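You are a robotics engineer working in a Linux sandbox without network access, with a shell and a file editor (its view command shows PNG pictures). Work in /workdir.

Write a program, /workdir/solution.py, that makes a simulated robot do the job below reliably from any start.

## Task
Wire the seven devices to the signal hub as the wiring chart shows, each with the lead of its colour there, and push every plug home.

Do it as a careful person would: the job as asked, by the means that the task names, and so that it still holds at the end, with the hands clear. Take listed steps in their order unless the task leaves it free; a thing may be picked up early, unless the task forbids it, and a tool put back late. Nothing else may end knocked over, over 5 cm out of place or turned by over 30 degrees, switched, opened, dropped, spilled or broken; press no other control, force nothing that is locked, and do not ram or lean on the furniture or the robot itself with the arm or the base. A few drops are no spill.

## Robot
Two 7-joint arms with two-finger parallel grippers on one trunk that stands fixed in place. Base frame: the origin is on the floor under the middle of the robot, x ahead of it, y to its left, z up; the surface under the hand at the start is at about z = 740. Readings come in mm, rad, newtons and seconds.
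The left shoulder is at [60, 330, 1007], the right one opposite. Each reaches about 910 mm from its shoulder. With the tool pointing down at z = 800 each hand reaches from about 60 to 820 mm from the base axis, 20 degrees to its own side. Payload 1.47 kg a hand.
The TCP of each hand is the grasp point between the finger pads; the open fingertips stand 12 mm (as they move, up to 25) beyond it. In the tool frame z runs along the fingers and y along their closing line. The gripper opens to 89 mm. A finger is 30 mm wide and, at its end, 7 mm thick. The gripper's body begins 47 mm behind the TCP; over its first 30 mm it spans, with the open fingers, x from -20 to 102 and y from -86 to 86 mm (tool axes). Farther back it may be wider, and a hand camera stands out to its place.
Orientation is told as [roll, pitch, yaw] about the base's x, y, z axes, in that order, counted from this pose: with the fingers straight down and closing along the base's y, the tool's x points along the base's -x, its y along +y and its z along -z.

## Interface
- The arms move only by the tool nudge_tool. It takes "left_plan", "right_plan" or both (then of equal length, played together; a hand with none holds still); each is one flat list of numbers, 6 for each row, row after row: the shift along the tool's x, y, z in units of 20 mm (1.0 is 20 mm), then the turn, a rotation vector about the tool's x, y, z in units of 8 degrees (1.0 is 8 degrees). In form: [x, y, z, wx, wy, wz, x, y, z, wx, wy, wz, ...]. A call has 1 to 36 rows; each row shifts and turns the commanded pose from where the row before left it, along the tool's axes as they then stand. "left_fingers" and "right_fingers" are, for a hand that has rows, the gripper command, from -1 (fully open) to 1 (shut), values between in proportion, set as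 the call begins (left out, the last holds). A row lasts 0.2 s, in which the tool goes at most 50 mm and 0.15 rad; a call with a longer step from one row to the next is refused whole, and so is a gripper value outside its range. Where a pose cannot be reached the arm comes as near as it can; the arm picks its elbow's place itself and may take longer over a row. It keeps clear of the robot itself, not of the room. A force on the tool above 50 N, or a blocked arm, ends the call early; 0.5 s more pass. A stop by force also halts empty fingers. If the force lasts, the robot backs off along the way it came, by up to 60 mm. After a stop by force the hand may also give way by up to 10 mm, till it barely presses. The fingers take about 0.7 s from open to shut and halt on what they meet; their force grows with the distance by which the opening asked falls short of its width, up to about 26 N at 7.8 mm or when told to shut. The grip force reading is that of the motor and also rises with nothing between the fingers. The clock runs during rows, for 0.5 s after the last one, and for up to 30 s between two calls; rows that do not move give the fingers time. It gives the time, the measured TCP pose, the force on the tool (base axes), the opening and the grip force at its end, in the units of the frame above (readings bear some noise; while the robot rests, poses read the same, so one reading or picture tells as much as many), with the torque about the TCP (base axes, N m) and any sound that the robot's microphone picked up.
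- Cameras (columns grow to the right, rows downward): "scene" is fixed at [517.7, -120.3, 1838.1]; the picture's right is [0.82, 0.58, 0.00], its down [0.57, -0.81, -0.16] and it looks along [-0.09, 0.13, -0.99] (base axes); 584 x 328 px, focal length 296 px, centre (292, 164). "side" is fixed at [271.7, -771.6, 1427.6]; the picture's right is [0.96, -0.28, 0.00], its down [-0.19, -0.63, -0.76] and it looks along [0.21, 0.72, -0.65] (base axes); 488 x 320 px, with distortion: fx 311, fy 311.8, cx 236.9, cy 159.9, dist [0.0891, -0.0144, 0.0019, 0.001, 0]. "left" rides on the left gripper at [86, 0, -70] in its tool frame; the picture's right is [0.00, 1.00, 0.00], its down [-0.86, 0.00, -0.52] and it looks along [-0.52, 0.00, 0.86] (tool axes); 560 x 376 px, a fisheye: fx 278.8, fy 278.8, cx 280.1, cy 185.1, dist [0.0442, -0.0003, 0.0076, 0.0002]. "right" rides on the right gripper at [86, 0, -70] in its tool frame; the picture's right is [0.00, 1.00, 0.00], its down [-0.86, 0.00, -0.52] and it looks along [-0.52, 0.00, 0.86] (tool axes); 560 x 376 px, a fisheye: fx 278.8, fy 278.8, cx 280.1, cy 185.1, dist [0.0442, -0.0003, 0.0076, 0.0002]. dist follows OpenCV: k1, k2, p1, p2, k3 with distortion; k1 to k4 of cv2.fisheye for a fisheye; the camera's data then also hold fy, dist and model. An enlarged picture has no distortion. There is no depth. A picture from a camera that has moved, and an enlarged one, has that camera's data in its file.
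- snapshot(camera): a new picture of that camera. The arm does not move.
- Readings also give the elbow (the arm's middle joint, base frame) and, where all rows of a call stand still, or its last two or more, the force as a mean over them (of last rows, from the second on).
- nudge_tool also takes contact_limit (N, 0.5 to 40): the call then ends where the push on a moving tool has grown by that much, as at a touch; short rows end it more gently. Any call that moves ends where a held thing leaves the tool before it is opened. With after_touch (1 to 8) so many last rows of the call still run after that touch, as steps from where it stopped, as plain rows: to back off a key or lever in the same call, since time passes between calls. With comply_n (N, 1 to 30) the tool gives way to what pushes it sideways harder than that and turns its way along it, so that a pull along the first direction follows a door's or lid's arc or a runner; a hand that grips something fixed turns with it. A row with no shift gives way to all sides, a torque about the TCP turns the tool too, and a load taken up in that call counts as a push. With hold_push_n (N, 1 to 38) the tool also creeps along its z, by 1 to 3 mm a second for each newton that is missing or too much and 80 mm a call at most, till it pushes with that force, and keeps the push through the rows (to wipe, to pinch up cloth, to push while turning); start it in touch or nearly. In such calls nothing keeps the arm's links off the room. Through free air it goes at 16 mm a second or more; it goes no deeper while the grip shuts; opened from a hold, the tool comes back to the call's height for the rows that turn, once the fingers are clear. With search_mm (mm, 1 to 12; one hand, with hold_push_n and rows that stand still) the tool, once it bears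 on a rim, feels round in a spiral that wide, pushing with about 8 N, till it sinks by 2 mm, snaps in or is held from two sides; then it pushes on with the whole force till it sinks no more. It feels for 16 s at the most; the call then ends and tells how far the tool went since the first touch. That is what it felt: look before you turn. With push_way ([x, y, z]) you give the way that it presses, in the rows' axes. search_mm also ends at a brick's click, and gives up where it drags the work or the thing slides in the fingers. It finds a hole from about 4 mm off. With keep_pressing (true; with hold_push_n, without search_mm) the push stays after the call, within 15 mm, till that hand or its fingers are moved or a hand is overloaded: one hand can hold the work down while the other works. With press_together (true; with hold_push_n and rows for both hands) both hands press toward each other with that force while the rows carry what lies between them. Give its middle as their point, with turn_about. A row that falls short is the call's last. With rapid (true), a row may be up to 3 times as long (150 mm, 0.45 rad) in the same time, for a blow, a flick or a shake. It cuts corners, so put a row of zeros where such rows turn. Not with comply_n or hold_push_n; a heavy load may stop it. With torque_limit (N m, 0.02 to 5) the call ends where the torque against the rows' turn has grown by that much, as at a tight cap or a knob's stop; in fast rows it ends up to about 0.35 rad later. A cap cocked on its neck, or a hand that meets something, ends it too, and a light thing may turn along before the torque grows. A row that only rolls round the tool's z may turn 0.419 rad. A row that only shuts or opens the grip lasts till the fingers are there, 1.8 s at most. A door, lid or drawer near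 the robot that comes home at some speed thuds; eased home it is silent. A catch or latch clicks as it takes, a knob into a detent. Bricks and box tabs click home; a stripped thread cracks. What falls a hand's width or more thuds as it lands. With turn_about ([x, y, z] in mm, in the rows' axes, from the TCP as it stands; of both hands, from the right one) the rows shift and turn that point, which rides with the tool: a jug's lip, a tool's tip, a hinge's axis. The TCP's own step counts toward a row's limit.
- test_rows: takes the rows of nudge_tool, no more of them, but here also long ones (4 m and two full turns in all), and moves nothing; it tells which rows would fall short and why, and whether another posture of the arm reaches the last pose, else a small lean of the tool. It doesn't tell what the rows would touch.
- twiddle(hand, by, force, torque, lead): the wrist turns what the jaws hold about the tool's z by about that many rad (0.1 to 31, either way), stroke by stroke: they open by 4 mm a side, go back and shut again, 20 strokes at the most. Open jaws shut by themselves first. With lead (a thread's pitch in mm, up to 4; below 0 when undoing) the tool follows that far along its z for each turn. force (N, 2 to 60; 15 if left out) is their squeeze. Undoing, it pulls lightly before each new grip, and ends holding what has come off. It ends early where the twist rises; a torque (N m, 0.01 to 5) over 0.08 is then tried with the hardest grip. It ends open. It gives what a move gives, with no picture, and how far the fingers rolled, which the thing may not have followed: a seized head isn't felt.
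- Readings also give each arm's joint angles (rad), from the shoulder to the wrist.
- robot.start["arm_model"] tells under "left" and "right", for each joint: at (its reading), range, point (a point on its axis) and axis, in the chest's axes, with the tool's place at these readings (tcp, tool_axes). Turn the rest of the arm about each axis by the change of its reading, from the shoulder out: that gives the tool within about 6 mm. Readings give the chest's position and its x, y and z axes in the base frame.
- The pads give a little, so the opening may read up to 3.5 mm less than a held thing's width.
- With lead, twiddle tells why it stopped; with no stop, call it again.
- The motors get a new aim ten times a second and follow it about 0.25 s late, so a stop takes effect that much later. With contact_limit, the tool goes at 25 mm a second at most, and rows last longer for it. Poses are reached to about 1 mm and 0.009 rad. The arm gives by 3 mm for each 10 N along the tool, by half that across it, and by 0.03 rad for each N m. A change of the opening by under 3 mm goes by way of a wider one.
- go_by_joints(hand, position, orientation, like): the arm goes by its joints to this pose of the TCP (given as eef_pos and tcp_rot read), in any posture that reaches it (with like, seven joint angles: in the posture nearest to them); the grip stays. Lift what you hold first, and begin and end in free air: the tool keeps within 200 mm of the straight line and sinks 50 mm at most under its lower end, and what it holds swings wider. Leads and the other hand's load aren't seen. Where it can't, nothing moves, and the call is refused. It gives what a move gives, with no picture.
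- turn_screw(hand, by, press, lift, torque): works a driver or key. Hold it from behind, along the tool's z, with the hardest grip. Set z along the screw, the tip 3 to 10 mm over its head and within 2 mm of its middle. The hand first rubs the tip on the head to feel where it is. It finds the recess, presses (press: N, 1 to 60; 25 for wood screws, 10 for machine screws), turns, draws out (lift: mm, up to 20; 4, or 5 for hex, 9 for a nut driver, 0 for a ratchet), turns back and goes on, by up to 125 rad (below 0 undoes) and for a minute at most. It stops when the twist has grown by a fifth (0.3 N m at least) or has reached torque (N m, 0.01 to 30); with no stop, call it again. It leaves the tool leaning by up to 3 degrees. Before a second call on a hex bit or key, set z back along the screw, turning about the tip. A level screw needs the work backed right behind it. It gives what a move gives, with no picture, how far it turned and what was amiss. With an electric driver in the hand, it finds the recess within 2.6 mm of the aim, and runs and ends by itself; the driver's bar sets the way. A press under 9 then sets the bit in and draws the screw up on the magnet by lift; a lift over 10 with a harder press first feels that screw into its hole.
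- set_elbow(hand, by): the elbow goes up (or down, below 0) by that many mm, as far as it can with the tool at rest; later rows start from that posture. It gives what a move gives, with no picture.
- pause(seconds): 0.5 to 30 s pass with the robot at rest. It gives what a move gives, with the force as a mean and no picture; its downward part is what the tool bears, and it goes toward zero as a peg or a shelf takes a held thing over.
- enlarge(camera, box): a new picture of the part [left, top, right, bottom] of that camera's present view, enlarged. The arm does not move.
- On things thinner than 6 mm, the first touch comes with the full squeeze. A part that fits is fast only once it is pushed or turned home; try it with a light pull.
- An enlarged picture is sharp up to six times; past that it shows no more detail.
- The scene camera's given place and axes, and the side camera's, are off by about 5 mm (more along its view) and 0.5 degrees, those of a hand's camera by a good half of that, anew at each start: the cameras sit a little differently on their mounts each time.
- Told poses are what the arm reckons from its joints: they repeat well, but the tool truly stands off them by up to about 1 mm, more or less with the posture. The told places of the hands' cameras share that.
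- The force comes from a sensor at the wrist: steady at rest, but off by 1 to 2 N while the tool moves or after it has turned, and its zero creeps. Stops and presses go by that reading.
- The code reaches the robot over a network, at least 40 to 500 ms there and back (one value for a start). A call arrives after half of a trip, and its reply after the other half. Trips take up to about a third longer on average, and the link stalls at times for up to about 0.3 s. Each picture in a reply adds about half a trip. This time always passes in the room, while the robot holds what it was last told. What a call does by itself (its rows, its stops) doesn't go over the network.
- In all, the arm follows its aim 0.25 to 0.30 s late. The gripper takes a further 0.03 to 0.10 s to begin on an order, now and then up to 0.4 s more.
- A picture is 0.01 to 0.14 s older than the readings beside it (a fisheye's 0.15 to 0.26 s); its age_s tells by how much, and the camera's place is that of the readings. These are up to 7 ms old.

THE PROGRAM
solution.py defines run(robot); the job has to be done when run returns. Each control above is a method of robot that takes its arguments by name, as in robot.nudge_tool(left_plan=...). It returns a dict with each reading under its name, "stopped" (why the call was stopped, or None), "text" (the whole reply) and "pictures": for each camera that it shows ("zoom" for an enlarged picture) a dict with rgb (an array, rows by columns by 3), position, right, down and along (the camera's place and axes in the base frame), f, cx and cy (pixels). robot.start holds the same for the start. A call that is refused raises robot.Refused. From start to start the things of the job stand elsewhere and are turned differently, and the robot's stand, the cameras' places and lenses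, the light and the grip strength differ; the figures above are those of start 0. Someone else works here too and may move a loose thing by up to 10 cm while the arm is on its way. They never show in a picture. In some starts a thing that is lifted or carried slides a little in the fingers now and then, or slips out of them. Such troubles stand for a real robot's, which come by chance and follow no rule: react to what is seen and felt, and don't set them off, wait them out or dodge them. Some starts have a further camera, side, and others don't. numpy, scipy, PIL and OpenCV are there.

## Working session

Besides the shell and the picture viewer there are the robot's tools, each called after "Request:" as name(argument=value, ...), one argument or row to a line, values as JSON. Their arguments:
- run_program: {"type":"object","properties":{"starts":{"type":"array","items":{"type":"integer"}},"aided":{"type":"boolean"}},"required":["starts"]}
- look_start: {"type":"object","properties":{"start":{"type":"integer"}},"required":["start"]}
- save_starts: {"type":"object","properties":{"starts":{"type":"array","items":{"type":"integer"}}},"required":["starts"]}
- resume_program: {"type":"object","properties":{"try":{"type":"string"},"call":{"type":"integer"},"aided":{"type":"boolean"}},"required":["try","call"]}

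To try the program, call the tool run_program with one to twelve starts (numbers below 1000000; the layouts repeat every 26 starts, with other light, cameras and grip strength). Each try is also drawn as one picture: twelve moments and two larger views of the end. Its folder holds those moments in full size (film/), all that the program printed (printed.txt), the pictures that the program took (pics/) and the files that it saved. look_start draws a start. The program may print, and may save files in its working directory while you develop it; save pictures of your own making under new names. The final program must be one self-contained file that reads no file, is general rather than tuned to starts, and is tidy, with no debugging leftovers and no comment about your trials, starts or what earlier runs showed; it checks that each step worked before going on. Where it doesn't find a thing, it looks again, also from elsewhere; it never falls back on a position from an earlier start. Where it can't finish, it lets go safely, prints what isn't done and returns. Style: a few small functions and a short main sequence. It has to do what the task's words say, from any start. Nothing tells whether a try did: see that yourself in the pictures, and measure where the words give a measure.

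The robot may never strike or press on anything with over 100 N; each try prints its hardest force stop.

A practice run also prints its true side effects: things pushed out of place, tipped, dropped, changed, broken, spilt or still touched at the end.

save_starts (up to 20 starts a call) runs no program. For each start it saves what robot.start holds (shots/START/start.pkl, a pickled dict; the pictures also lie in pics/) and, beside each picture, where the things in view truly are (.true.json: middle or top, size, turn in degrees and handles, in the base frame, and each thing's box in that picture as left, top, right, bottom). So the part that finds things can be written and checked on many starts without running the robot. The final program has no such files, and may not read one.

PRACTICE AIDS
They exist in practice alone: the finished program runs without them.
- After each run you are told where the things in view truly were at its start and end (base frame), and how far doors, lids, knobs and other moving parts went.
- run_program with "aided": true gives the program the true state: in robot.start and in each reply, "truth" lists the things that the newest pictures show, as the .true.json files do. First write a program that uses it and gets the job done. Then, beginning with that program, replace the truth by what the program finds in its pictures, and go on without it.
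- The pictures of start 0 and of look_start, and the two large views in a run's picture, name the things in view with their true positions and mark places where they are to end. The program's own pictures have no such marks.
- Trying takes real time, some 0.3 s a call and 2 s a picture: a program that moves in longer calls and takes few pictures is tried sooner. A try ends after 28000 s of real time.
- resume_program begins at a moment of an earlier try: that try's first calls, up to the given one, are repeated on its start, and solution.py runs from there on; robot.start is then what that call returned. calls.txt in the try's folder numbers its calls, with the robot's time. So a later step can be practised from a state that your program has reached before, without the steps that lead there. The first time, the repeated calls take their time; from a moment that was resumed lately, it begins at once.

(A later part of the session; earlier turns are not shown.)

```bash
cd /workdir && ls && wc -l src/*.py dev/log.py solution.py && cat build.sh lg.sh
```

```text
base.py
build.sh
cal.py
cal2.py
cmp.py
delta.npy
dev
fits.py
homes.py
labs.py
lg.sh
maps.py
margins.py
mont.py
newfit.py
newfit2.py
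old
pics
pics.py
pushes.py
ring.py
ring2.py
runs
shots
solution.py
src
start0
sv.py
t1.py
t10.py
t11.py
t12.py
t13.py
t14.py
t15.py
t2.py
t3.py
t4.py
t5.py
t6.py
t7.py
t8.py
t9.py
truth.py
util.py
view
   232 src/a_core.py
    91 src/b_row.py
    93 src/c_chart.py
   111 src/d_leads.py
   128 src/e_fit.py
   333 src/f_work.py
    30 src/g_main.py
    78 dev/log.py
  1096 solution.py
  2192 total
#!/bin/bash
# ./build.sh            -> dev build with logging;  ./build.sh final -> clean;  ./build.sh dev/x.py -> dev build with that run()
cd /workdir
cat src/[a-g]_*.py > solution.py
if [ "$1" != final ]; then cat dev/log.py $1 >> solution.py; fi
python3 -c "exec(open('solution.py').read().replace('open(\"log.txt\", \"a\")','None'))"
#!/bin/bash
grep -E "^(STEP|PICK|GOT|UNPLUG|DOWN|IN |close|hover|aim|home|HOME|LAND|TROUBLE|NOTE)|heard: (pop|thud)|left the|File|Error" runs/$1/log.txt | sed -E 's/^ +#([0-9]+) .*(heard: [a-z, ]*).*/#\1 \2/; s/  +/ /g; s/\[ /[/g; s/\. / /g; s/\.\]/]/g; s/ \]/]/g; s/PICK_PLUG //' | cut -c1-${2:-150} | tr '\n' '|' | sed 's/|STEP/\n/g; s/ call /#/g'; echo
```

```bash
cd /workdir && cat src/a_core.py src/b_row.py
```

```text
"""Wires seven devices to the signal hub as the wiring chart shows."""
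import re
from contextlib import suppress
from dataclasses import dataclass, replace
from itertools import permutations, product
from math import prod

import cv2
import numpy as np
from scipy.optimize import linear_sum_assignment
from scipy.spatial.transform import Rotation

# Lengths are in mm and angles in rad; places are in the base frame unless said otherwise.
X, Y, Z = np.eye(3)
TABLE = 740.0
SOCKET_HEIGHT = 33.0
FINGER_TIP = 25.6          # nearly shut fingertips beyond the TCP
FULL_OPENING = 88.9
SHOULDER = np.array([60.0, 330.0, 1007.0])
FLANGE, ARM_LENGTH, WRIST_RANGE = 247.0, 625.0, 5.7
CAMERA_MOUNT = dict(position=np.array([86.3, 0, -70.0]), right=Y,
                    down=np.array([-0.856, 0, -0.517]), along=np.array([-0.517, 0, 0.856]))


class Trouble(Exception):
    """A step did not work."""


# ---------------------------------------------------------------- geometry and pictures

def pose_axes(yaw, pitch):
    """A thing's forward, left and up."""
    return Rotation.from_euler("yz", np.stack([-np.asarray(pitch), yaw], -1)).as_matrix()


def heading(yaw):
    return np.array([np.cos(yaw), np.sin(yaw), 0.0])


def wrap(angle):
    return (angle + np.pi) % (2 * np.pi) - np.pi


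def project(camera, points):
    d = np.asarray(points, float) - camera["position"]
    scale = camera["f"] / np.maximum(d @ camera["along"], 1e-3)
    return np.stack([scale * (d @ camera["right"]) + camera["cx"], scale * (d @ camera["down"]) + camera["cy"]], -1)


def sample(image, pixels, outside=None):
    """The image's values at (..., n, 2) pixel places."""
    flat = np.asarray(pixels, np.float32).reshape(-1, pixels.shape[-2], 2)
    border = cv2.BORDER_REPLICATE if outside is None else cv2.BORDER_CONSTANT
    values = cv2.remap(image, flat[..., 0], flat[..., 1], cv2.INTER_LINEAR, borderMode=border,
                       borderValue=(outside or 0,) * 4)
    return values.reshape(pixels.shape[:-1] + image.shape[2:])


def grid(origin, down, right, shape):
    return origin + np.arange(shape[0])[:, None, None] * down + np.arange(shape[1])[None, :, None] * right


def blur(image, sigma):
    return cv2.GaussianBlur(image.astype(np.float32), (0, 0), sigma)


def maximise(score, start, spread, rounds=10, tries=300):
    """Cross-entropy search; score rates a whole array of guesses at once."""
    rng = np.random.default_rng(0)
    mean, cov = np.asarray(start, float), np.diag(np.square(spread))
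    for _ in range(rounds):
        guesses = rng.multivariate_normal(mean, cov, tries)
        best = guesses[np.argsort(-score(guesses))[:tries // 10]]
        mean, cov = best.mean(0), 1.2 * np.cov(best.T) + 0.1 * cov
    return mean, float(score(mean[None])[0])


# ---------------------------------------------------------------- the hands

@dataclass
class Pose:
    """A hand's pose. The yaw is not wrapped, for the wrist reaches some headings only the long way round."""
    position: np.ndarray
    yaw: float = 0.0
    tilt: float = 0.0
    roll: float = 0.0

    def __post_init__(self):
        self.position = np.array(self.position, float)
        self.angles = np.array([self.yaw, self.tilt, self.roll])
        self.axes = Rotation.from_euler("xyz", [self.roll, -self.tilt, self.yaw]).as_matrix() * [-1, 1, -1]

    def __add__(self, shift):
        return replace(self, position=self.position + shift)

    def __sub__(self, shift):
        return self + -shift


def plan_rows(pose, waypoints, step):
    """Rows of nudge_tool that lead from a pose through the waypoints."""
    rows = []
    for goal in waypoints:
        way, turn = goal.position - pose.position, goal.angles - pose.angles
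        count = int(np.ceil(max(np.linalg.norm(way) / step, np.linalg.norm(turn) / 0.14, 1e-6)))
        for _ in range(count):
            after = Pose(pose.position + way / count, *(pose.angles + turn / count))
            rotation = Rotation.from_matrix(pose.axes.T @ after.axes).as_rotvec(degrees=True)
            rows.append(np.r_[pose.axes.T @ way / count / 20, rotation / 8])
            pose = after
    return rows


def finger_command(opening):
    return float(np.clip(1 - 2 * opening / FULL_OPENING, -1, 1))


class Hand:
    def __init__(self, robot, name):
        self.robot, self.name = robot, name
        self.side = 1 if name == "left" else -1
        self.parked = Pose([400, 450 * self.side, 1100])
        self.lens = robot.start["pictures"][name]
        self.camera_error = np.zeros(3)
        self.other = None
        self.snaps = 0
        self.read(robot.start)

    def read(self, reply):
        roll, pitch, yaw = reply[self.name + "_tcp_rot"]
        joints = reply[self.name + "_joint angles"]
        wound = self.side * (joints[4] + joints[6] + 3)
        self.pose = Pose(reply[self.name + "_eef_pos"], wound + wrap(yaw - wound), -pitch, roll)
        self.position, self.axes = self.pose.position, self.pose.axes
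        self.opening = reply[self.name + "_opening"]
        self.snaps += bool(re.search(r"heard:.*\bsnap", reply["text"]))

    def reaches(self, pose, margin=0):
        fingers = pose.axes[:, 2]
        wrist = pose.position - FLANGE * fingers - SHOULDER * [1, self.side, 1]
        along = wrist @ fingers
        return np.hypot(along, np.linalg.norm(wrist - along * fingers) - 76) < ARM_LENGTH - margin

    def nearest_yaw(self, position, yaw):
        """The yaw nearest to the given heading that the wrist can take there."""
        inward = np.arctan2(SHOULDER[1] - self.side * position[1], position[0] - SHOULDER[0]) + 0.58
        from_end = wrap(self.side * yaw + inward - WRIST_RANGE / 2) + WRIST_RANGE / 2
        return self.side * (np.clip(from_end, 0, WRIST_RANGE) - inward)

    def move(self, *waypoints, **options):
        """Goes through the waypoints; tells why it stopped early, else None."""
        return move_hands({self: waypoints}, **options)

    def shift(self, by, **options):
        return self.move(self.pose + by, **options)

    def travel(self, *waypoints, **options):
        """A move through free air that has to arrive."""
        self.check_arrival(waypoints[-1], self.move(*waypoints, **options))

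    def approach(self, pose):
        """Goes to a pose while the other hand makes way."""
        self.check_arrival(pose, move_hands({self: [pose], self.other: [self.other.parked]}, rest=2))

    def check_arrival(self, pose, stopped):
        if stopped or np.linalg.norm(self.position - pose.position) > 10 or np.linalg.norm(self.pose.angles - pose.angles) > 0.1:
            raise Trouble(f"the {self.name} hand did not arrive ({stopped or 'out of reach'})")

    def reset(self):
        """Parks the hand and brings the arm back to its first posture, as a joint may have run to its end."""
        with suppress(Trouble, self.robot.Refused):
            self.move(self.parked)
            if self.position[2] > 900:
                self.read(self.robot.go_by_joints(hand=self.name, position=self.parked.position.tolist(), orientation=[0, 0, 0],
                                                  like=list(self.robot.start[self.name + "_joint angles"])))

    def look(self, point, radius):
        """An enlarged picture of the surroundings of a point, with the camera's true place."""
        ray = self.axes.T @ (point - self.position) - CAMERA_MOUNT["position"]
        across = np.array([ray @ CAMERA_MOUNT["right"], ray @ CAMERA_MOUNT["down"]])
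        angle = np.arctan2(np.linalg.norm(across), ray @ CAMERA_MOUNT["along"])
        size = np.array(self.lens["rgb"].shape[1::-1])
        half = min(self.lens["f"] * np.arctan(radius / np.linalg.norm(ray)), size[1] / 2)
        centre = [self.lens["cx"], self.lens["cy"]] + self.lens["f"] * angle * across / (np.linalg.norm(across) + 1e-9)
        centre = np.clip(centre, half, size - half)
        box = [int(round(v)) for v in np.r_[centre - half, centre + half]]
        picture = self.robot.enlarge(camera=self.name, box=box)["pictures"]["zoom"]
        return {**picture, "position": picture["position"] + self.axes @ self.camera_error}


def move_hands(ways, opening=None, step=45, rest=0, **options):
    """Moves one or both hands through their waypoints, then rests for some rows."""
    plans = {hand: plan_rows(hand.pose, way, step) for hand, way in ways.items()}
    count = max(1, max(len(rows) for rows in plans.values()) + rest)
    for first in range(0, count, 36):
        arguments = dict(options)
        for hand, rows in plans.items():
            rows = (rows + [np.zeros(6)] * count)[first:min(first + 36, count)]
            arguments[hand.name + "_plan"] = np.concatenate(rows).tolist()
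            if opening is not None:
                arguments[hand.name + "_fingers"] = finger_command(opening)
        try:
            reply = hand.robot.nudge_tool(**arguments)
        except hand.robot.Refused as refusal:
            raise Trouble(f"a move was refused ({refusal})") from refusal
        for hand in plans:
            hand.read(reply)
        if reply["stopped"]:
            break
    return reply["stopped"]


def find_camera_error(picture):
    """How far the camera sits off its told place (tool axes), from the outline of the fingers 60 mm apart."""
    camera = {**picture, **CAMERA_MOUNT}
    image = np.log(blur(picture["rgb"].max(2), 0.8) + 8)
    edges = []
    for s in (-1, 1):
        edges += [(15, s * y, 19.5, 0, 0, 1) for y in np.linspace(32.8, 36.2, 8)]
        edges += [(15, s * 36.75, z, 0, s, 0) for z in np.linspace(4.5, 18.5, 12)]
        edges += [(x, s * 30.2, 21.4, 0, -s, 0) for x in np.linspace(-11, 11, 10)]
        edges += [(-16.3, s * 30.2, z, 0, -s, 0) for z in np.linspace(5.5, 14.5, 6)]
    points, normals = np.hsplit(np.array(edges), 2)

    def contrast(errors):
        def seen(offset):
            return sample(image, project(camera, points + offset * normals - errors[:, None]))
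        return np.mean([np.tanh(seen(k) - seen(-k)).mean(1) for k in (0.25, 0.7, 1.5, 3)], 0)

    return maximise(contrast, [0, 0, 0], [3, 3, 3])


# ---------------------------------------------------------------- the row of sockets

@dataclass
class Socket:
    centre: np.ndarray
    label: np.ndarray
    lead: str = None
    seated: bool = False
    gap: float = 0.0          # how far its plug is from home
    repairs: int = 0


def is_mat(rgb):
    r, g, b = np.moveaxis(rgb.astype(np.float32), -1, 0)
    green = (g > 1.2 * r + 4) & (g > b)
    return green & (g - r > 0.25 * np.median(np.r_[g[green], 100]))


def find_front(pictures):
    """The x at which the mat ends at the feet of hub and devices, and the y of the middle of their row."""
    points = grid(np.array([450, 650, TABLE]), X, -2 * Y, (400, 650))
    mat = seen = 0
    for picture in pictures:
        pixels = project(picture, points)
        inside = sample(np.ones(picture["rgb"].shape[:2], np.float32), pixels, 0) > 0.99
        mat, seen = mat + (is_mat(sample(picture["rgb"], pixels)) & inside), seen + inside
    mat = (mat > 0).astype(np.float32)
    drop = cv2.filter2D(mat, -1, np.r_[np.ones(12), -np.ones(12)][:, None] / 12) * (seen > 0)
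    row = int(np.argmax(drop.sum(1)))
    feet = np.flatnonzero(drop[max(row - 8, 0):row + 8].max(0) > 0.8)
    if len(feet) < 100:
        raise Trouble("the hub and the devices are not in view")
    return points[row, 0, 0], points[0, np.percentile(feet, [3, 97]).astype(int), 1].mean()


def ring_contrast(camera, centres, plugged=False):
    """How well a socket's metal ring and dark hole fit the picture at each of the centres; a plug hides all but the ring's top."""
    image = np.log(blur(camera["rgb"].mean(2), 0.7) + 10)
    turn = np.linspace(-0.2, np.pi + 0.2, 32) if plugged else np.linspace(0, 2 * np.pi, 32, endpoint=False)
    spokes = np.cos(turn)[:, None] * Y + np.sin(turn)[:, None] * Z

    def seen(radius):
        return sample(image, project(camera, centres[:, None] + radius * spokes))

    ring = np.tanh(3 * np.abs(2 * seen(8.4) - seen(7.0) - seen(9.8)) - 3 * np.abs(seen(7.0) - seen(9.8)))
    hole = 0 if plugged else np.tanh(2 * (seen(5.3) - seen(3.5)))
    return (ring + hole).mean(1)


def find_sockets(pictures, front):
    """The sockets in the pictures from left to right, each with the label over it."""
    found = []
    for picture in pictures:
        corner = np.array([front, picture["position"][1] + 165, TABLE + SOCKET_HEIGHT + 6])
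        centres = grid(corner, -0.5 * Z, -0.5 * Y, (25, 660))
        score = ring_contrast(picture, centres.reshape(-1, 3)).reshape(centres.shape[:2]).astype(np.float32)
        peaks = (score == cv2.dilate(score, np.ones((49, 81)))) & (score > 0.6)
        for centre in centres[peaks]:
            label = grid(centre + 29 * Z + 23 * Y, -0.25 * Z, -0.25 * Y, (52, 184))
            aside = abs(centre[1] - picture["position"][1])
            found.append((aside, Socket(centre, sample(picture["rgb"], project(picture, label)).mean(2))))
    sockets = []
    for _, socket in sorted(found, key=lambda entry: entry[0]):
        if all(abs(socket.centre[1] - other.centre[1]) > 20 for other in sockets):
            sockets.append(socket)
    return sorted(sockets, key=lambda socket: -socket.centre[1])


def calibrate_cameras(hands, place):
    move_hands({hand: [Pose(place * [1, hand.side, 1])] for hand in hands}, opening=60, rest=2)
    for hand in hands:
        picture = hand.robot.enlarge(camera=hand.name, box=[160, 136, 400, 376])["pictures"]["zoom"]
        hand.camera_error, _ = find_camera_error(picture)


def survey_row(hands, aside):
    """The sockets from left to right, seen from places that are shifted aside by the given length."""
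    move_hands({hand: [Pose([420, 210 * hand.side + aside, 1020], tilt=0.35)] for hand in hands}, opening=0, rest=1)
    front, middle = find_front([hand.look(np.array([650, hand.position[1], TABLE]), 1000) for hand in hands])
    calibrate_cameras(hands, np.array([front - 230, 250 + aside, 850]))
    pictures = []
    for places in ((290, -95), (95, -290)):
        move_hands({hand: [Pose([front - 95, middle + aside + y, 888], tilt=0.55)] for hand, y in zip(hands, places)},
                   opening=0, rest=2)
        pictures += [hand.look(np.array([front, hand.position[1], 780]), 170) for hand in hands]
    sockets = find_sockets(pictures, front)
    if not sockets:
        raise Trouble("no socket is in view")
    x, _, z = np.mean([picture["position"] for picture in pictures], 0)
    height = np.median([socket.centre[2] for socket in sockets])
    return find_sockets(pictures, x + (front - x) * (z - TABLE - SOCKET_HEIGHT) / (z - height))
```

```bash
cd /workdir && cat src/c_chart.py src/d_leads.py src/e_fit.py
```

```text
# ---------------------------------------------------------------- the wiring chart

ROW_HEIGHTS = 33.3 * np.arange(3, -4, -1)      # on the board, from its middle row
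NAME_MIDDLE, PORT_MIDDLE = 147.5, -154.5       # on the board, to the left of its middle
INKS = dict(red=(0.9, 0.2, 0.2), orange=(1, 0.55, 0.2), yellow=(1, 0.85, 0.2), blue=(0.25, 0.4, 0.85),
            black=(0.25, 0.25, 0.25), grey=(0.68, 0.68, 0.7), white=(1, 1, 1))


def find_chart(picture, pose):
    """The board's pose near the given one, from the edges of its colour bars and dark port boxes."""
    edges = []
    for row, s in product(ROW_HEIGHTS, (-1, 1)):
        edges += [(0, y, row + 13 * s, 0, 0, s) for y in (-135, -142, -168, -175)]
        edges += [(0, y, row + 7 * s, 0, 0, s) for y in (100, 50, -60, -120)]
        edges += [(0, y, row + z * s, 0, way, 0) for y, z, way in ((-180, 2, -1), (-180, 8, -1), (-129, 10, 1), (106, 3, 1))]
    points, normals = np.hsplit(np.array(edges, float), 2)
    image = np.log(blur(picture["rgb"].min(2), 0.7) + 15)

    def contrast(poses, widths):
        turns = pose_axes(poses[:, 3], poses[:, 4]).swapaxes(1, 2)

        def seen(offset):
            return sample(image, project(picture, poses[:, None, :3] + (points + offset * normals) @ turns))
        return np.mean([np.tanh(2 * (seen(width) - seen(-width))).mean(1) for width in widths], 0)

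    rough, _ = maximise(lambda poses: contrast(poses, [3.5]), pose, [25, 90, 4, 0.12, 0.02], tries=5000)
    pose, fit = maximise(lambda poses: contrast(poses, [0.7, 1.5]), rough, [4, 3, 2, 0.03, 0.02])
    if fit < 0.25:
        raise Trouble("the wiring chart is not in view")
    return pose


def lettering(image):
    """The dark letters in a grey picture, cut to their outline and scaled to one size, and how wide they are."""
    ink = (image < np.mean(np.percentile(image, [3, 90]))).astype(np.uint8)
    _, parts, stats, _ = cv2.connectedComponentsWithStats(ink)
    border = np.r_[parts[0], parts[-1], parts[:, 0], parts[:, -1]]
    large = stats[:, [cv2.CC_STAT_WIDTH, cv2.CC_STAT_HEIGHT]].min(1) > 0.2 * len(image)
    letters = (ink > 0) & ~np.isin(parts, border) & large[parts]
    left, top, width, height = cv2.boundingRect(letters.astype(np.uint8))
    if not width:
        raise Trouble("a label cannot be read")
    shape = blur(cv2.resize(letters[top:top + height, left:left + width].astype(np.float32), (64, 24)), 1.2).ravel()
    shape -= shape.mean()
    return shape / (np.linalg.norm(shape) + 1e-6), width / height


def read_chart(hand, row_middle, aside):
    """The colours of the chart's rows, and pictures of their device names followed by their port numbers."""
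    hand.approach(Pose([row_middle[0] - 120, row_middle[1] + aside, 1113], tilt=0.8))
    pose = np.r_[row_middle + [180, 0, 119], 0, -0.52]
    for radius in (1000, 270):
        picture = hand.look(pose[:3], radius)
        pose = find_chart(picture, pose)
    _, left, up = pose_axes(*pose[3:]).T

    def cells(middle, width, height, lift=0):
        corners = pose[:3] + (middle + width / 2) * left + (ROW_HEIGHTS[:, None] + lift + height / 2) * up
        return np.array([sample(picture["rgb"], project(picture, grid(corner, -up / 4, -left / 4, (4 * height, 4 * width))))
                         for corner in corners])

    bars, paper = np.median(cells(65, 60, 6), (1, 2)), np.median(cells(65, 60, 4, lift=16.6), (1, 2))
    _, inks = linear_sum_assignment(np.linalg.norm((bars / paper)[:, None] - list(INKS.values()), axis=-1))
    return [list(INKS)[k] for k in inks], [*cells(NAME_MIDDLE, 80, 23).mean(-1), *-cells(PORT_MIDDLE, 30, 23).mean(-1)]


def assign_leads(sockets, colours, entries):
    """Gives each socket the lead of the chart's row that shows its label."""
    labels = [lettering(socket.label) for socket in sockets]
    likeness = np.array([[shape @ other - 0.5 * abs(np.log(width / other_width)) for other, other_width in labels]
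                         for shape, width in map(lettering, entries)])
    rows, matches = linear_sum_assignment(-likeness)
    if len(sockets) != len(entries) or likeness[rows, matches].min() < 0.4:
        raise Trouble("the chart's entries do not match the labels")
    for colour, match in zip(2 * colours, matches):
        sockets[match].lead = colour


def survey(hands):
    """The sockets with the lead that each is to get; looks again from elsewhere if something cannot be read."""
    for aside in (0, 25, -25, 45):
        try:
            sockets = survey_row(hands, aside)
            middle = np.mean([socket.centre for socket in sockets], 0)
            assign_leads(sockets, *read_chart(hands[int(middle[1] + 2 * aside < 0)], middle, 2 * aside))
            return sockets
        except Trouble as trouble:
            print("Looking again:", trouble)
            for hand in hands:
                hand.reset()
    return []


# ---------------------------------------------------------------- the leads on the mat

LEADS = list(INKS)
MAT = len(LEADS)
PLUG_RADIUS = 7.5


@dataclass
class Part:
    """A plug, or a stretch of cable, that lies on the mat."""
    lead: str
    centre: np.ndarray
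    yaw: float
    score: float
    pitch: float = 0.0


def classify(rgb):
    """For each pixel the index of the lead whose colour it has, or MAT."""
    mat_brightness = float(np.median(np.r_[rgb[is_mat(rgb), 1], 100]))
    colours = blur(rgb, 0.6) / mat_brightness
    hue, saturation, value = np.moveaxis(cv2.cvtColor(colours, cv2.COLOR_RGB2HSV), -1, 0)
    r, g, b = np.moveaxis(colours, -1, 0)
    green = (g - r > 0.28 * np.minimum(g + 0.3, 1)) & (g + 0.05 > b)
    vivid = (saturation > 0.35) & (saturation * value > 0.25)
    by_hue = np.array([0, 1, 2, MAT, 3, 0])[np.digitize(hue, [13, 40, 100, 195, 290])]
    return np.select([green, vivid], [MAT, by_hue], 4 + np.digitize(value, [0.74, np.clip(225 / mat_brightness, 1, 1.42)]))


def plug_pattern(strips):
    """Weights of the lead's own colour and of bare mat around the middle of a plug's body, as seen from above."""
    own = (strips(-9, 9, 0, 6) + 0.3 * strips(-20, -12, 0, 3) + 0.3 * strips(-36, -22, 0, 2) - strips(-10, 12, 11, 15)
           - 0.5 * strips(-32, -19, 7, 11) - 0.3 * strips(14, 30, 0, 5) - 0.3 * strips(36, 44, 0, 6))
    return own, -0.5 * strips(12, 20, 0, 5) - 0.2 * strips(22, 28, 0, 2.5)


def cable_pattern(strips):
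    """The same for a stretch of cable with room for the fingers on both sides."""
    return 0.5 * strips(-20, 20, 0, 1.6), 0.6 * strips(-24, 24, 6, 24)


def distinct(candidates):
    """The best candidates that do not overlap, two of a colour at most."""
    parts = []
    for part in sorted(candidates, key=lambda part: -part.score):
        offsets = [(part.centre - other.centre) @ pose_axes(other.yaw, 0.0) for other in parts]
        if (all(abs(along) > 32 or abs(across) > 11 for along, across, _ in offsets)
                and sum(other.lead == part.lead for other in parts) < 2):
            parts.append(part)
    return parts


class ColourMap:
    """The mat from above, as some pictures show it: one layer for each lead's colour and one for the mat."""
    CELL = 1.5

    def __init__(self, pictures, corner, size):
        self.corner = np.array([*corner, TABLE + PLUG_RADIUS])
        self.points = grid(self.corner, -self.CELL * X, -self.CELL * Y, [int(side / self.CELL) for side in size])
        self.layers = np.zeros((MAT + 1, *self.points.shape[:2]), np.float32)
        nearest = np.full(self.points.shape[:2], np.inf)
        for picture in pictures:
            labels, pixels = classify(picture["rgb"]), project(picture, self.points)
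            layers = np.array([sample((labels == k).astype(np.float32), pixels, 0) for k in range(MAT + 1)])
            distance = np.where(layers.sum(0) > 0.99, np.linalg.norm(self.points - picture["position"], axis=-1), np.inf)
            self.layers = np.where(distance < nearest, layers, self.layers)
            nearest = np.minimum(nearest, distance)

    def at(self, image, points):
        return sample(image, (self.corner - points)[..., 1::-1] / self.CELL, 0)

    def on_mat(self):
        outline = cv2.findNonZero((blur(self.layers[MAT], 2) > 0.9).astype(np.uint8))
        inside = np.zeros(self.points.shape[:2], np.uint8)
        return (inside if outline is None else cv2.fillConvexPoly(inside, cv2.convexHull(outline), 1)) > 0

    def find(self, pattern, leads):
        """All places where one of the leads fits the pattern."""
        reach = 30
        yaws = np.radians(np.arange(-180, 180, 7.5))[:, None]
        back, right = np.mgrid[-reach:reach + 1, -reach:reach + 1].reshape(2, -1) * self.CELL
        along, across = -back * np.cos(yaws) - right * np.sin(yaws), abs(back * np.sin(yaws) - right * np.cos(yaws))

        def strips(start, end, inner, outer):
            inside = (along >= start) & (along <= end) & (across >= inner) & (across <= outer)
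            return (inside / inside.sum(1, keepdims=True)).astype(np.float32).T

        own, mat = pattern(strips)
        padded = np.pad(self.layers, ((0, 0), (reach, reach), (reach, reach)), mode="edge")
        windows = np.lib.stride_tricks.sliding_window_view(padded, (2 * reach + 1,) * 2, (1, 2))
        on_mat, parts = self.on_mat(), []
        for lead in leads:
            index = LEADS.index(lead)
            solid = blur(self.layers[index], 2.7 if pattern is plug_pattern else 0.7) > 0.6
            rows, columns = np.nonzero(solid & on_mat)
            scores = (windows[index, rows, columns].reshape(-1, back.size) @ own
                      + windows[MAT, rows, columns].reshape(-1, back.size) @ mat)
            parts += [Part(lead, self.points[rows[k], columns[k]], yaws[scores[k].argmax(), 0], scores[k].max())
                      for k in np.flatnonzero(scores.max(1, initial=0) > 0.95)]
        return parts

    def clutter(self, plug):
        """Grows with what lies on a plug's body, or beside it where the fingers go."""
        def share(layer, along, across):
            a, s = np.meshgrid(np.linspace(*along, 20), np.outer([1, -1], np.linspace(*across, 8)))
            points = plug.centre + a[..., None] * heading(plug.yaw) + s[..., None] * heading(plug.yaw + np.pi / 2)
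            return self.at(self.layers[layer], points).mean()

        return 6 * (1 - share(LEADS.index(plug.lead), (-9, 9), (0, 5))) + 4 * (1 - share(MAT, (-17, 15), (12, 24)))


# ---------------------------------------------------------------- a plug from close by

PLUG_COLLAR, PLUG_TIP = 21.0, 30.4             # from the middle of the body; the plug goes in up to its collar
PLUG_IN_HAND = np.array([-1.3, 0.0, 22.4])     # that middle in the tool frame
TILT = 0.17                                    # the hand leans back from a plug that it holds by this much


def body_edges():
    """Points on the edges of a plug's eight-sided body. Each has a place and a tangent, both as a length along the plug
    and a complex number across it, then the way it faces, and the least cosine of that to the view at which it shows."""
    corners = np.outer(1j ** np.arange(4), [7.5 + 5j, 5 + 7.5j]).ravel()
    edges = []
    for k, (corner, side) in enumerate(zip(corners, np.roll(corners, -1) - corners)):
        way = side / abs(side)
        edges += [(a, corner, 1, 0, np.exp(1j * np.pi * (k + 0.5) / 4), -0.38) for a in (-7, 0, 7)]
        for share in (0.2, 0.5, 0.8) if abs(side) > 5 else (0.5,):
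            edges += [(a, corner + share * side, 0, way, -1j * way, least) for a, least in ((-11, -1), (11, 0))]
    return edges


def round_edges():
    """The same for the outlines of boot, collar and pin, seen from behind and above."""
    edges = []
    for s in (-1, 1):
        edges += [(a, s * (7.07 + 0.17 * a), 1, 0.17 * s, 1, -1) for a in (-20, -18, -16)]
        edges += [(a, s * radius, 1, 0, 1, -1) for a, radius in ((19, 7), (29.5, 4))]
        for a, radius, turns in ((-21, 3.5, (0.3, 0.9)), (PLUG_COLLAR, 7, (0.7, 0.9, 1.1, 1.3)),
                                 (PLUG_TIP, 4, (0.1, 0.3, 0.5, 0.7, 0.9, 1.1))):
            edges += [(a, 1j * radius * way, 0, way, 1, -1) for way in np.exp(1j * s * np.array(turns))]
    return edges


PLUG_EDGES = np.array([(*edge, False) for edge in body_edges()] + [(*edge, True) for edge in round_edges()]).T


def plug_outline(picture, poses):
    """For each pose (x, y, z, yaw, pitch, roll): the pixels of a plug's edges, their tangents, and whether they show."""
    along, across, forward, sideways, facing, least, is_round = PLUG_EDGES
    axes = pose_axes(poses[:, 3], poses[:, 4])
    view = np.einsum("ni,nij->nj", picture["position"] - poses[:, :3], axes) @ [[0], [1], [1j]]
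    roll = np.where(is_round, view / 1j / abs(view), np.exp(1j * poses[:, 5:]))

    def pixels(along, across):
        points = np.stack(np.broadcast_arrays(along.real, (across * roll).real, (across * roll).imag), -1)
        return project(picture, poses[:, None, :3] + points @ axes.swapaxes(1, 2))

    places = pixels(along, across)
    tangents = (pixels(along + forward / 10, across + sideways / 10) - places) @ [10, 10j]
    return places, tangents, np.cos(np.angle(facing * roll / view)) >= least.real


def fit_plug(picture, guess, spread):
    """The pose near the guessed (x, y, z, yaw, pitch) at which a plug's edges fit the picture, and how well they do."""
    down, right = np.gradient(np.log(blur(picture["rgb"], 1.3) + 15), axis=(0, 1))
    lines = ((down - 1j * right) ** 2).sum(2)          # points at twice the angle of the edge through each pixel
    lines = np.dstack([lines.real, lines.imag]) / (abs(lines)[..., None] + 4e-4)
    scale = picture["f"] / np.linalg.norm(guess[:3] - picture["position"])
    coarse, fine = blur(lines, 0.8 * scale), blur(lines, 0.25 * scale)

    def agreement(poses, field):
        places, tangents, shown = plug_outline(picture, poses)
        lengths = (sample(field, places) @ [1, -1j] * tangents ** 2 / abs(tangents)).real * shown
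        distances = np.linalg.norm(poses[:, :3] - picture["position"], axis=1)
        return lengths.sum(1) * distances / picture["f"] / 70 - 0.004 * (((poses[:, :5] - guess) / spread) ** 2).sum(1)

    def refine(pitch, roll):
        start = np.r_[guess[:4], guess[4] + pitch * spread[4], roll]
        rough, _ = maximise(lambda poses: agreement(poses, coarse), start, [*spread, 0.1], tries=600, rounds=6)
        return maximise(lambda poses: agreement(poses, fine), rough, np.r_[spread, 0.4] / 4, tries=200)

    pose, fit = max((refine(*start) for start in product((-1.5, 0, 1.5), (0, np.pi / 4))), key=lambda found: found[1])
    return pose[:5], fit


def at_height(picture, point, height):
    """The place at this height that the picture shows where it shows the point."""
    sight = point - picture["position"]
    return point + sight * (height - point[2]) / sight[2]


def look_closely(hand, part, pattern):
    """A close picture of a part, its colour map, and the part as found in it."""
    picture = hand.look(part.centre, 65)
    colours = ColourMap([picture], part.centre[:2] + 66, (132, 132))
    leads = LEADS if pattern is plug_pattern else [part.lead]
    for seen in distinct([found for found in colours.find(pattern, leads) if np.linalg.norm(found.centre - part.centre) < 25]):
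        if seen.lead == part.lead:
            return picture, colours, seen
    raise Trouble(f"the {part.lead} lead is not where it was seen")


def measure_plug(hand, plug):
    """A loose plug as it lies under the hand, pointing either way, and the colour map around it."""
    picture, colours, seen = look_closely(hand, plug, plug_pattern)
    guesses = np.r_[seen.centre, seen.yaw, 0], np.r_[seen.centre + 8 * heading(seen.yaw), seen.yaw + np.pi, 0]
    pose, fit = max((fit_plug(picture, guess, [5, 5, 0.7, 0.12, 0.12]) for guess in guesses), key=lambda found: found[1])
    if fit < 0.35:
        raise Trouble(f"the {plug.lead} plug cannot be made out")
    pitch = np.clip(pose[4], -0.3, 0.15)
    return Part(plug.lead, at_height(picture, pose[:3], TABLE + PLUG_RADIUS + 15 * abs(pitch)), pose[3], fit, pitch), colours


def aim(hand, socket):
    """The hand's pose with the held plug level and its tip at the socket, and the camera's line of sight to that tip."""
    held = hand.position + hand.axes @ PLUG_IN_HAND
    picture = hand.look(held + 20 * X, 45)
    pose, _ = fit_plug(picture, np.r_[held, 0, 0], [5, 0.6, 2, 0.015, 0.12])
    mouth, _ = maximise(lambda centres: ring_contrast(picture, centres), socket.centre, [0.01, 2.5, 2.5])
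    level = pose_axes(0.0, pose[4]).T
    tip = pose[:3] + pose_axes(*pose[3:]) @ (PLUG_TIP * X)
    sight = level @ (tip - picture["position"])
    return (replace(hand.pose, position=mouth + level @ (hand.position - tip), tilt=hand.pose.tilt - pose[4]),
            sight / np.linalg.norm(sight))


def inspect(hand, socket):
    """Notes whether a plug is in the socket and how far from home it is (endlessly, if its colour is wrong); gives its middle."""
    home = socket.centre - PLUG_COLLAR * X
    picture = hand.look(home - 10 * X, 55)
    pose, fit = fit_plug(picture, np.r_[home, 0, 0], [3, 1.5, 0.5, 0.02, 0.02])
    ring, _ = maximise(lambda centres: ring_contrast(picture, centres, plugged=True), socket.centre, [0.01, 2.5, 2.5], tries=600)
    collar = at_height(picture, pose[:3] + pose_axes(*pose[3:]) @ (PLUG_COLLAR * X), ring[2])
    body = project(picture, grid(pose[:3] + [4, 2, PLUG_RADIUS], -X, -Y, (8, 5)))
    own = sample((classify(picture["rgb"]) == LEADS.index(socket.lead)).astype(np.float32), body).mean()
    socket.seated, socket.gap = fit > 0.38, ring[0] - collar[0] if own > 0.4 else np.inf
    return pose[:3]
```

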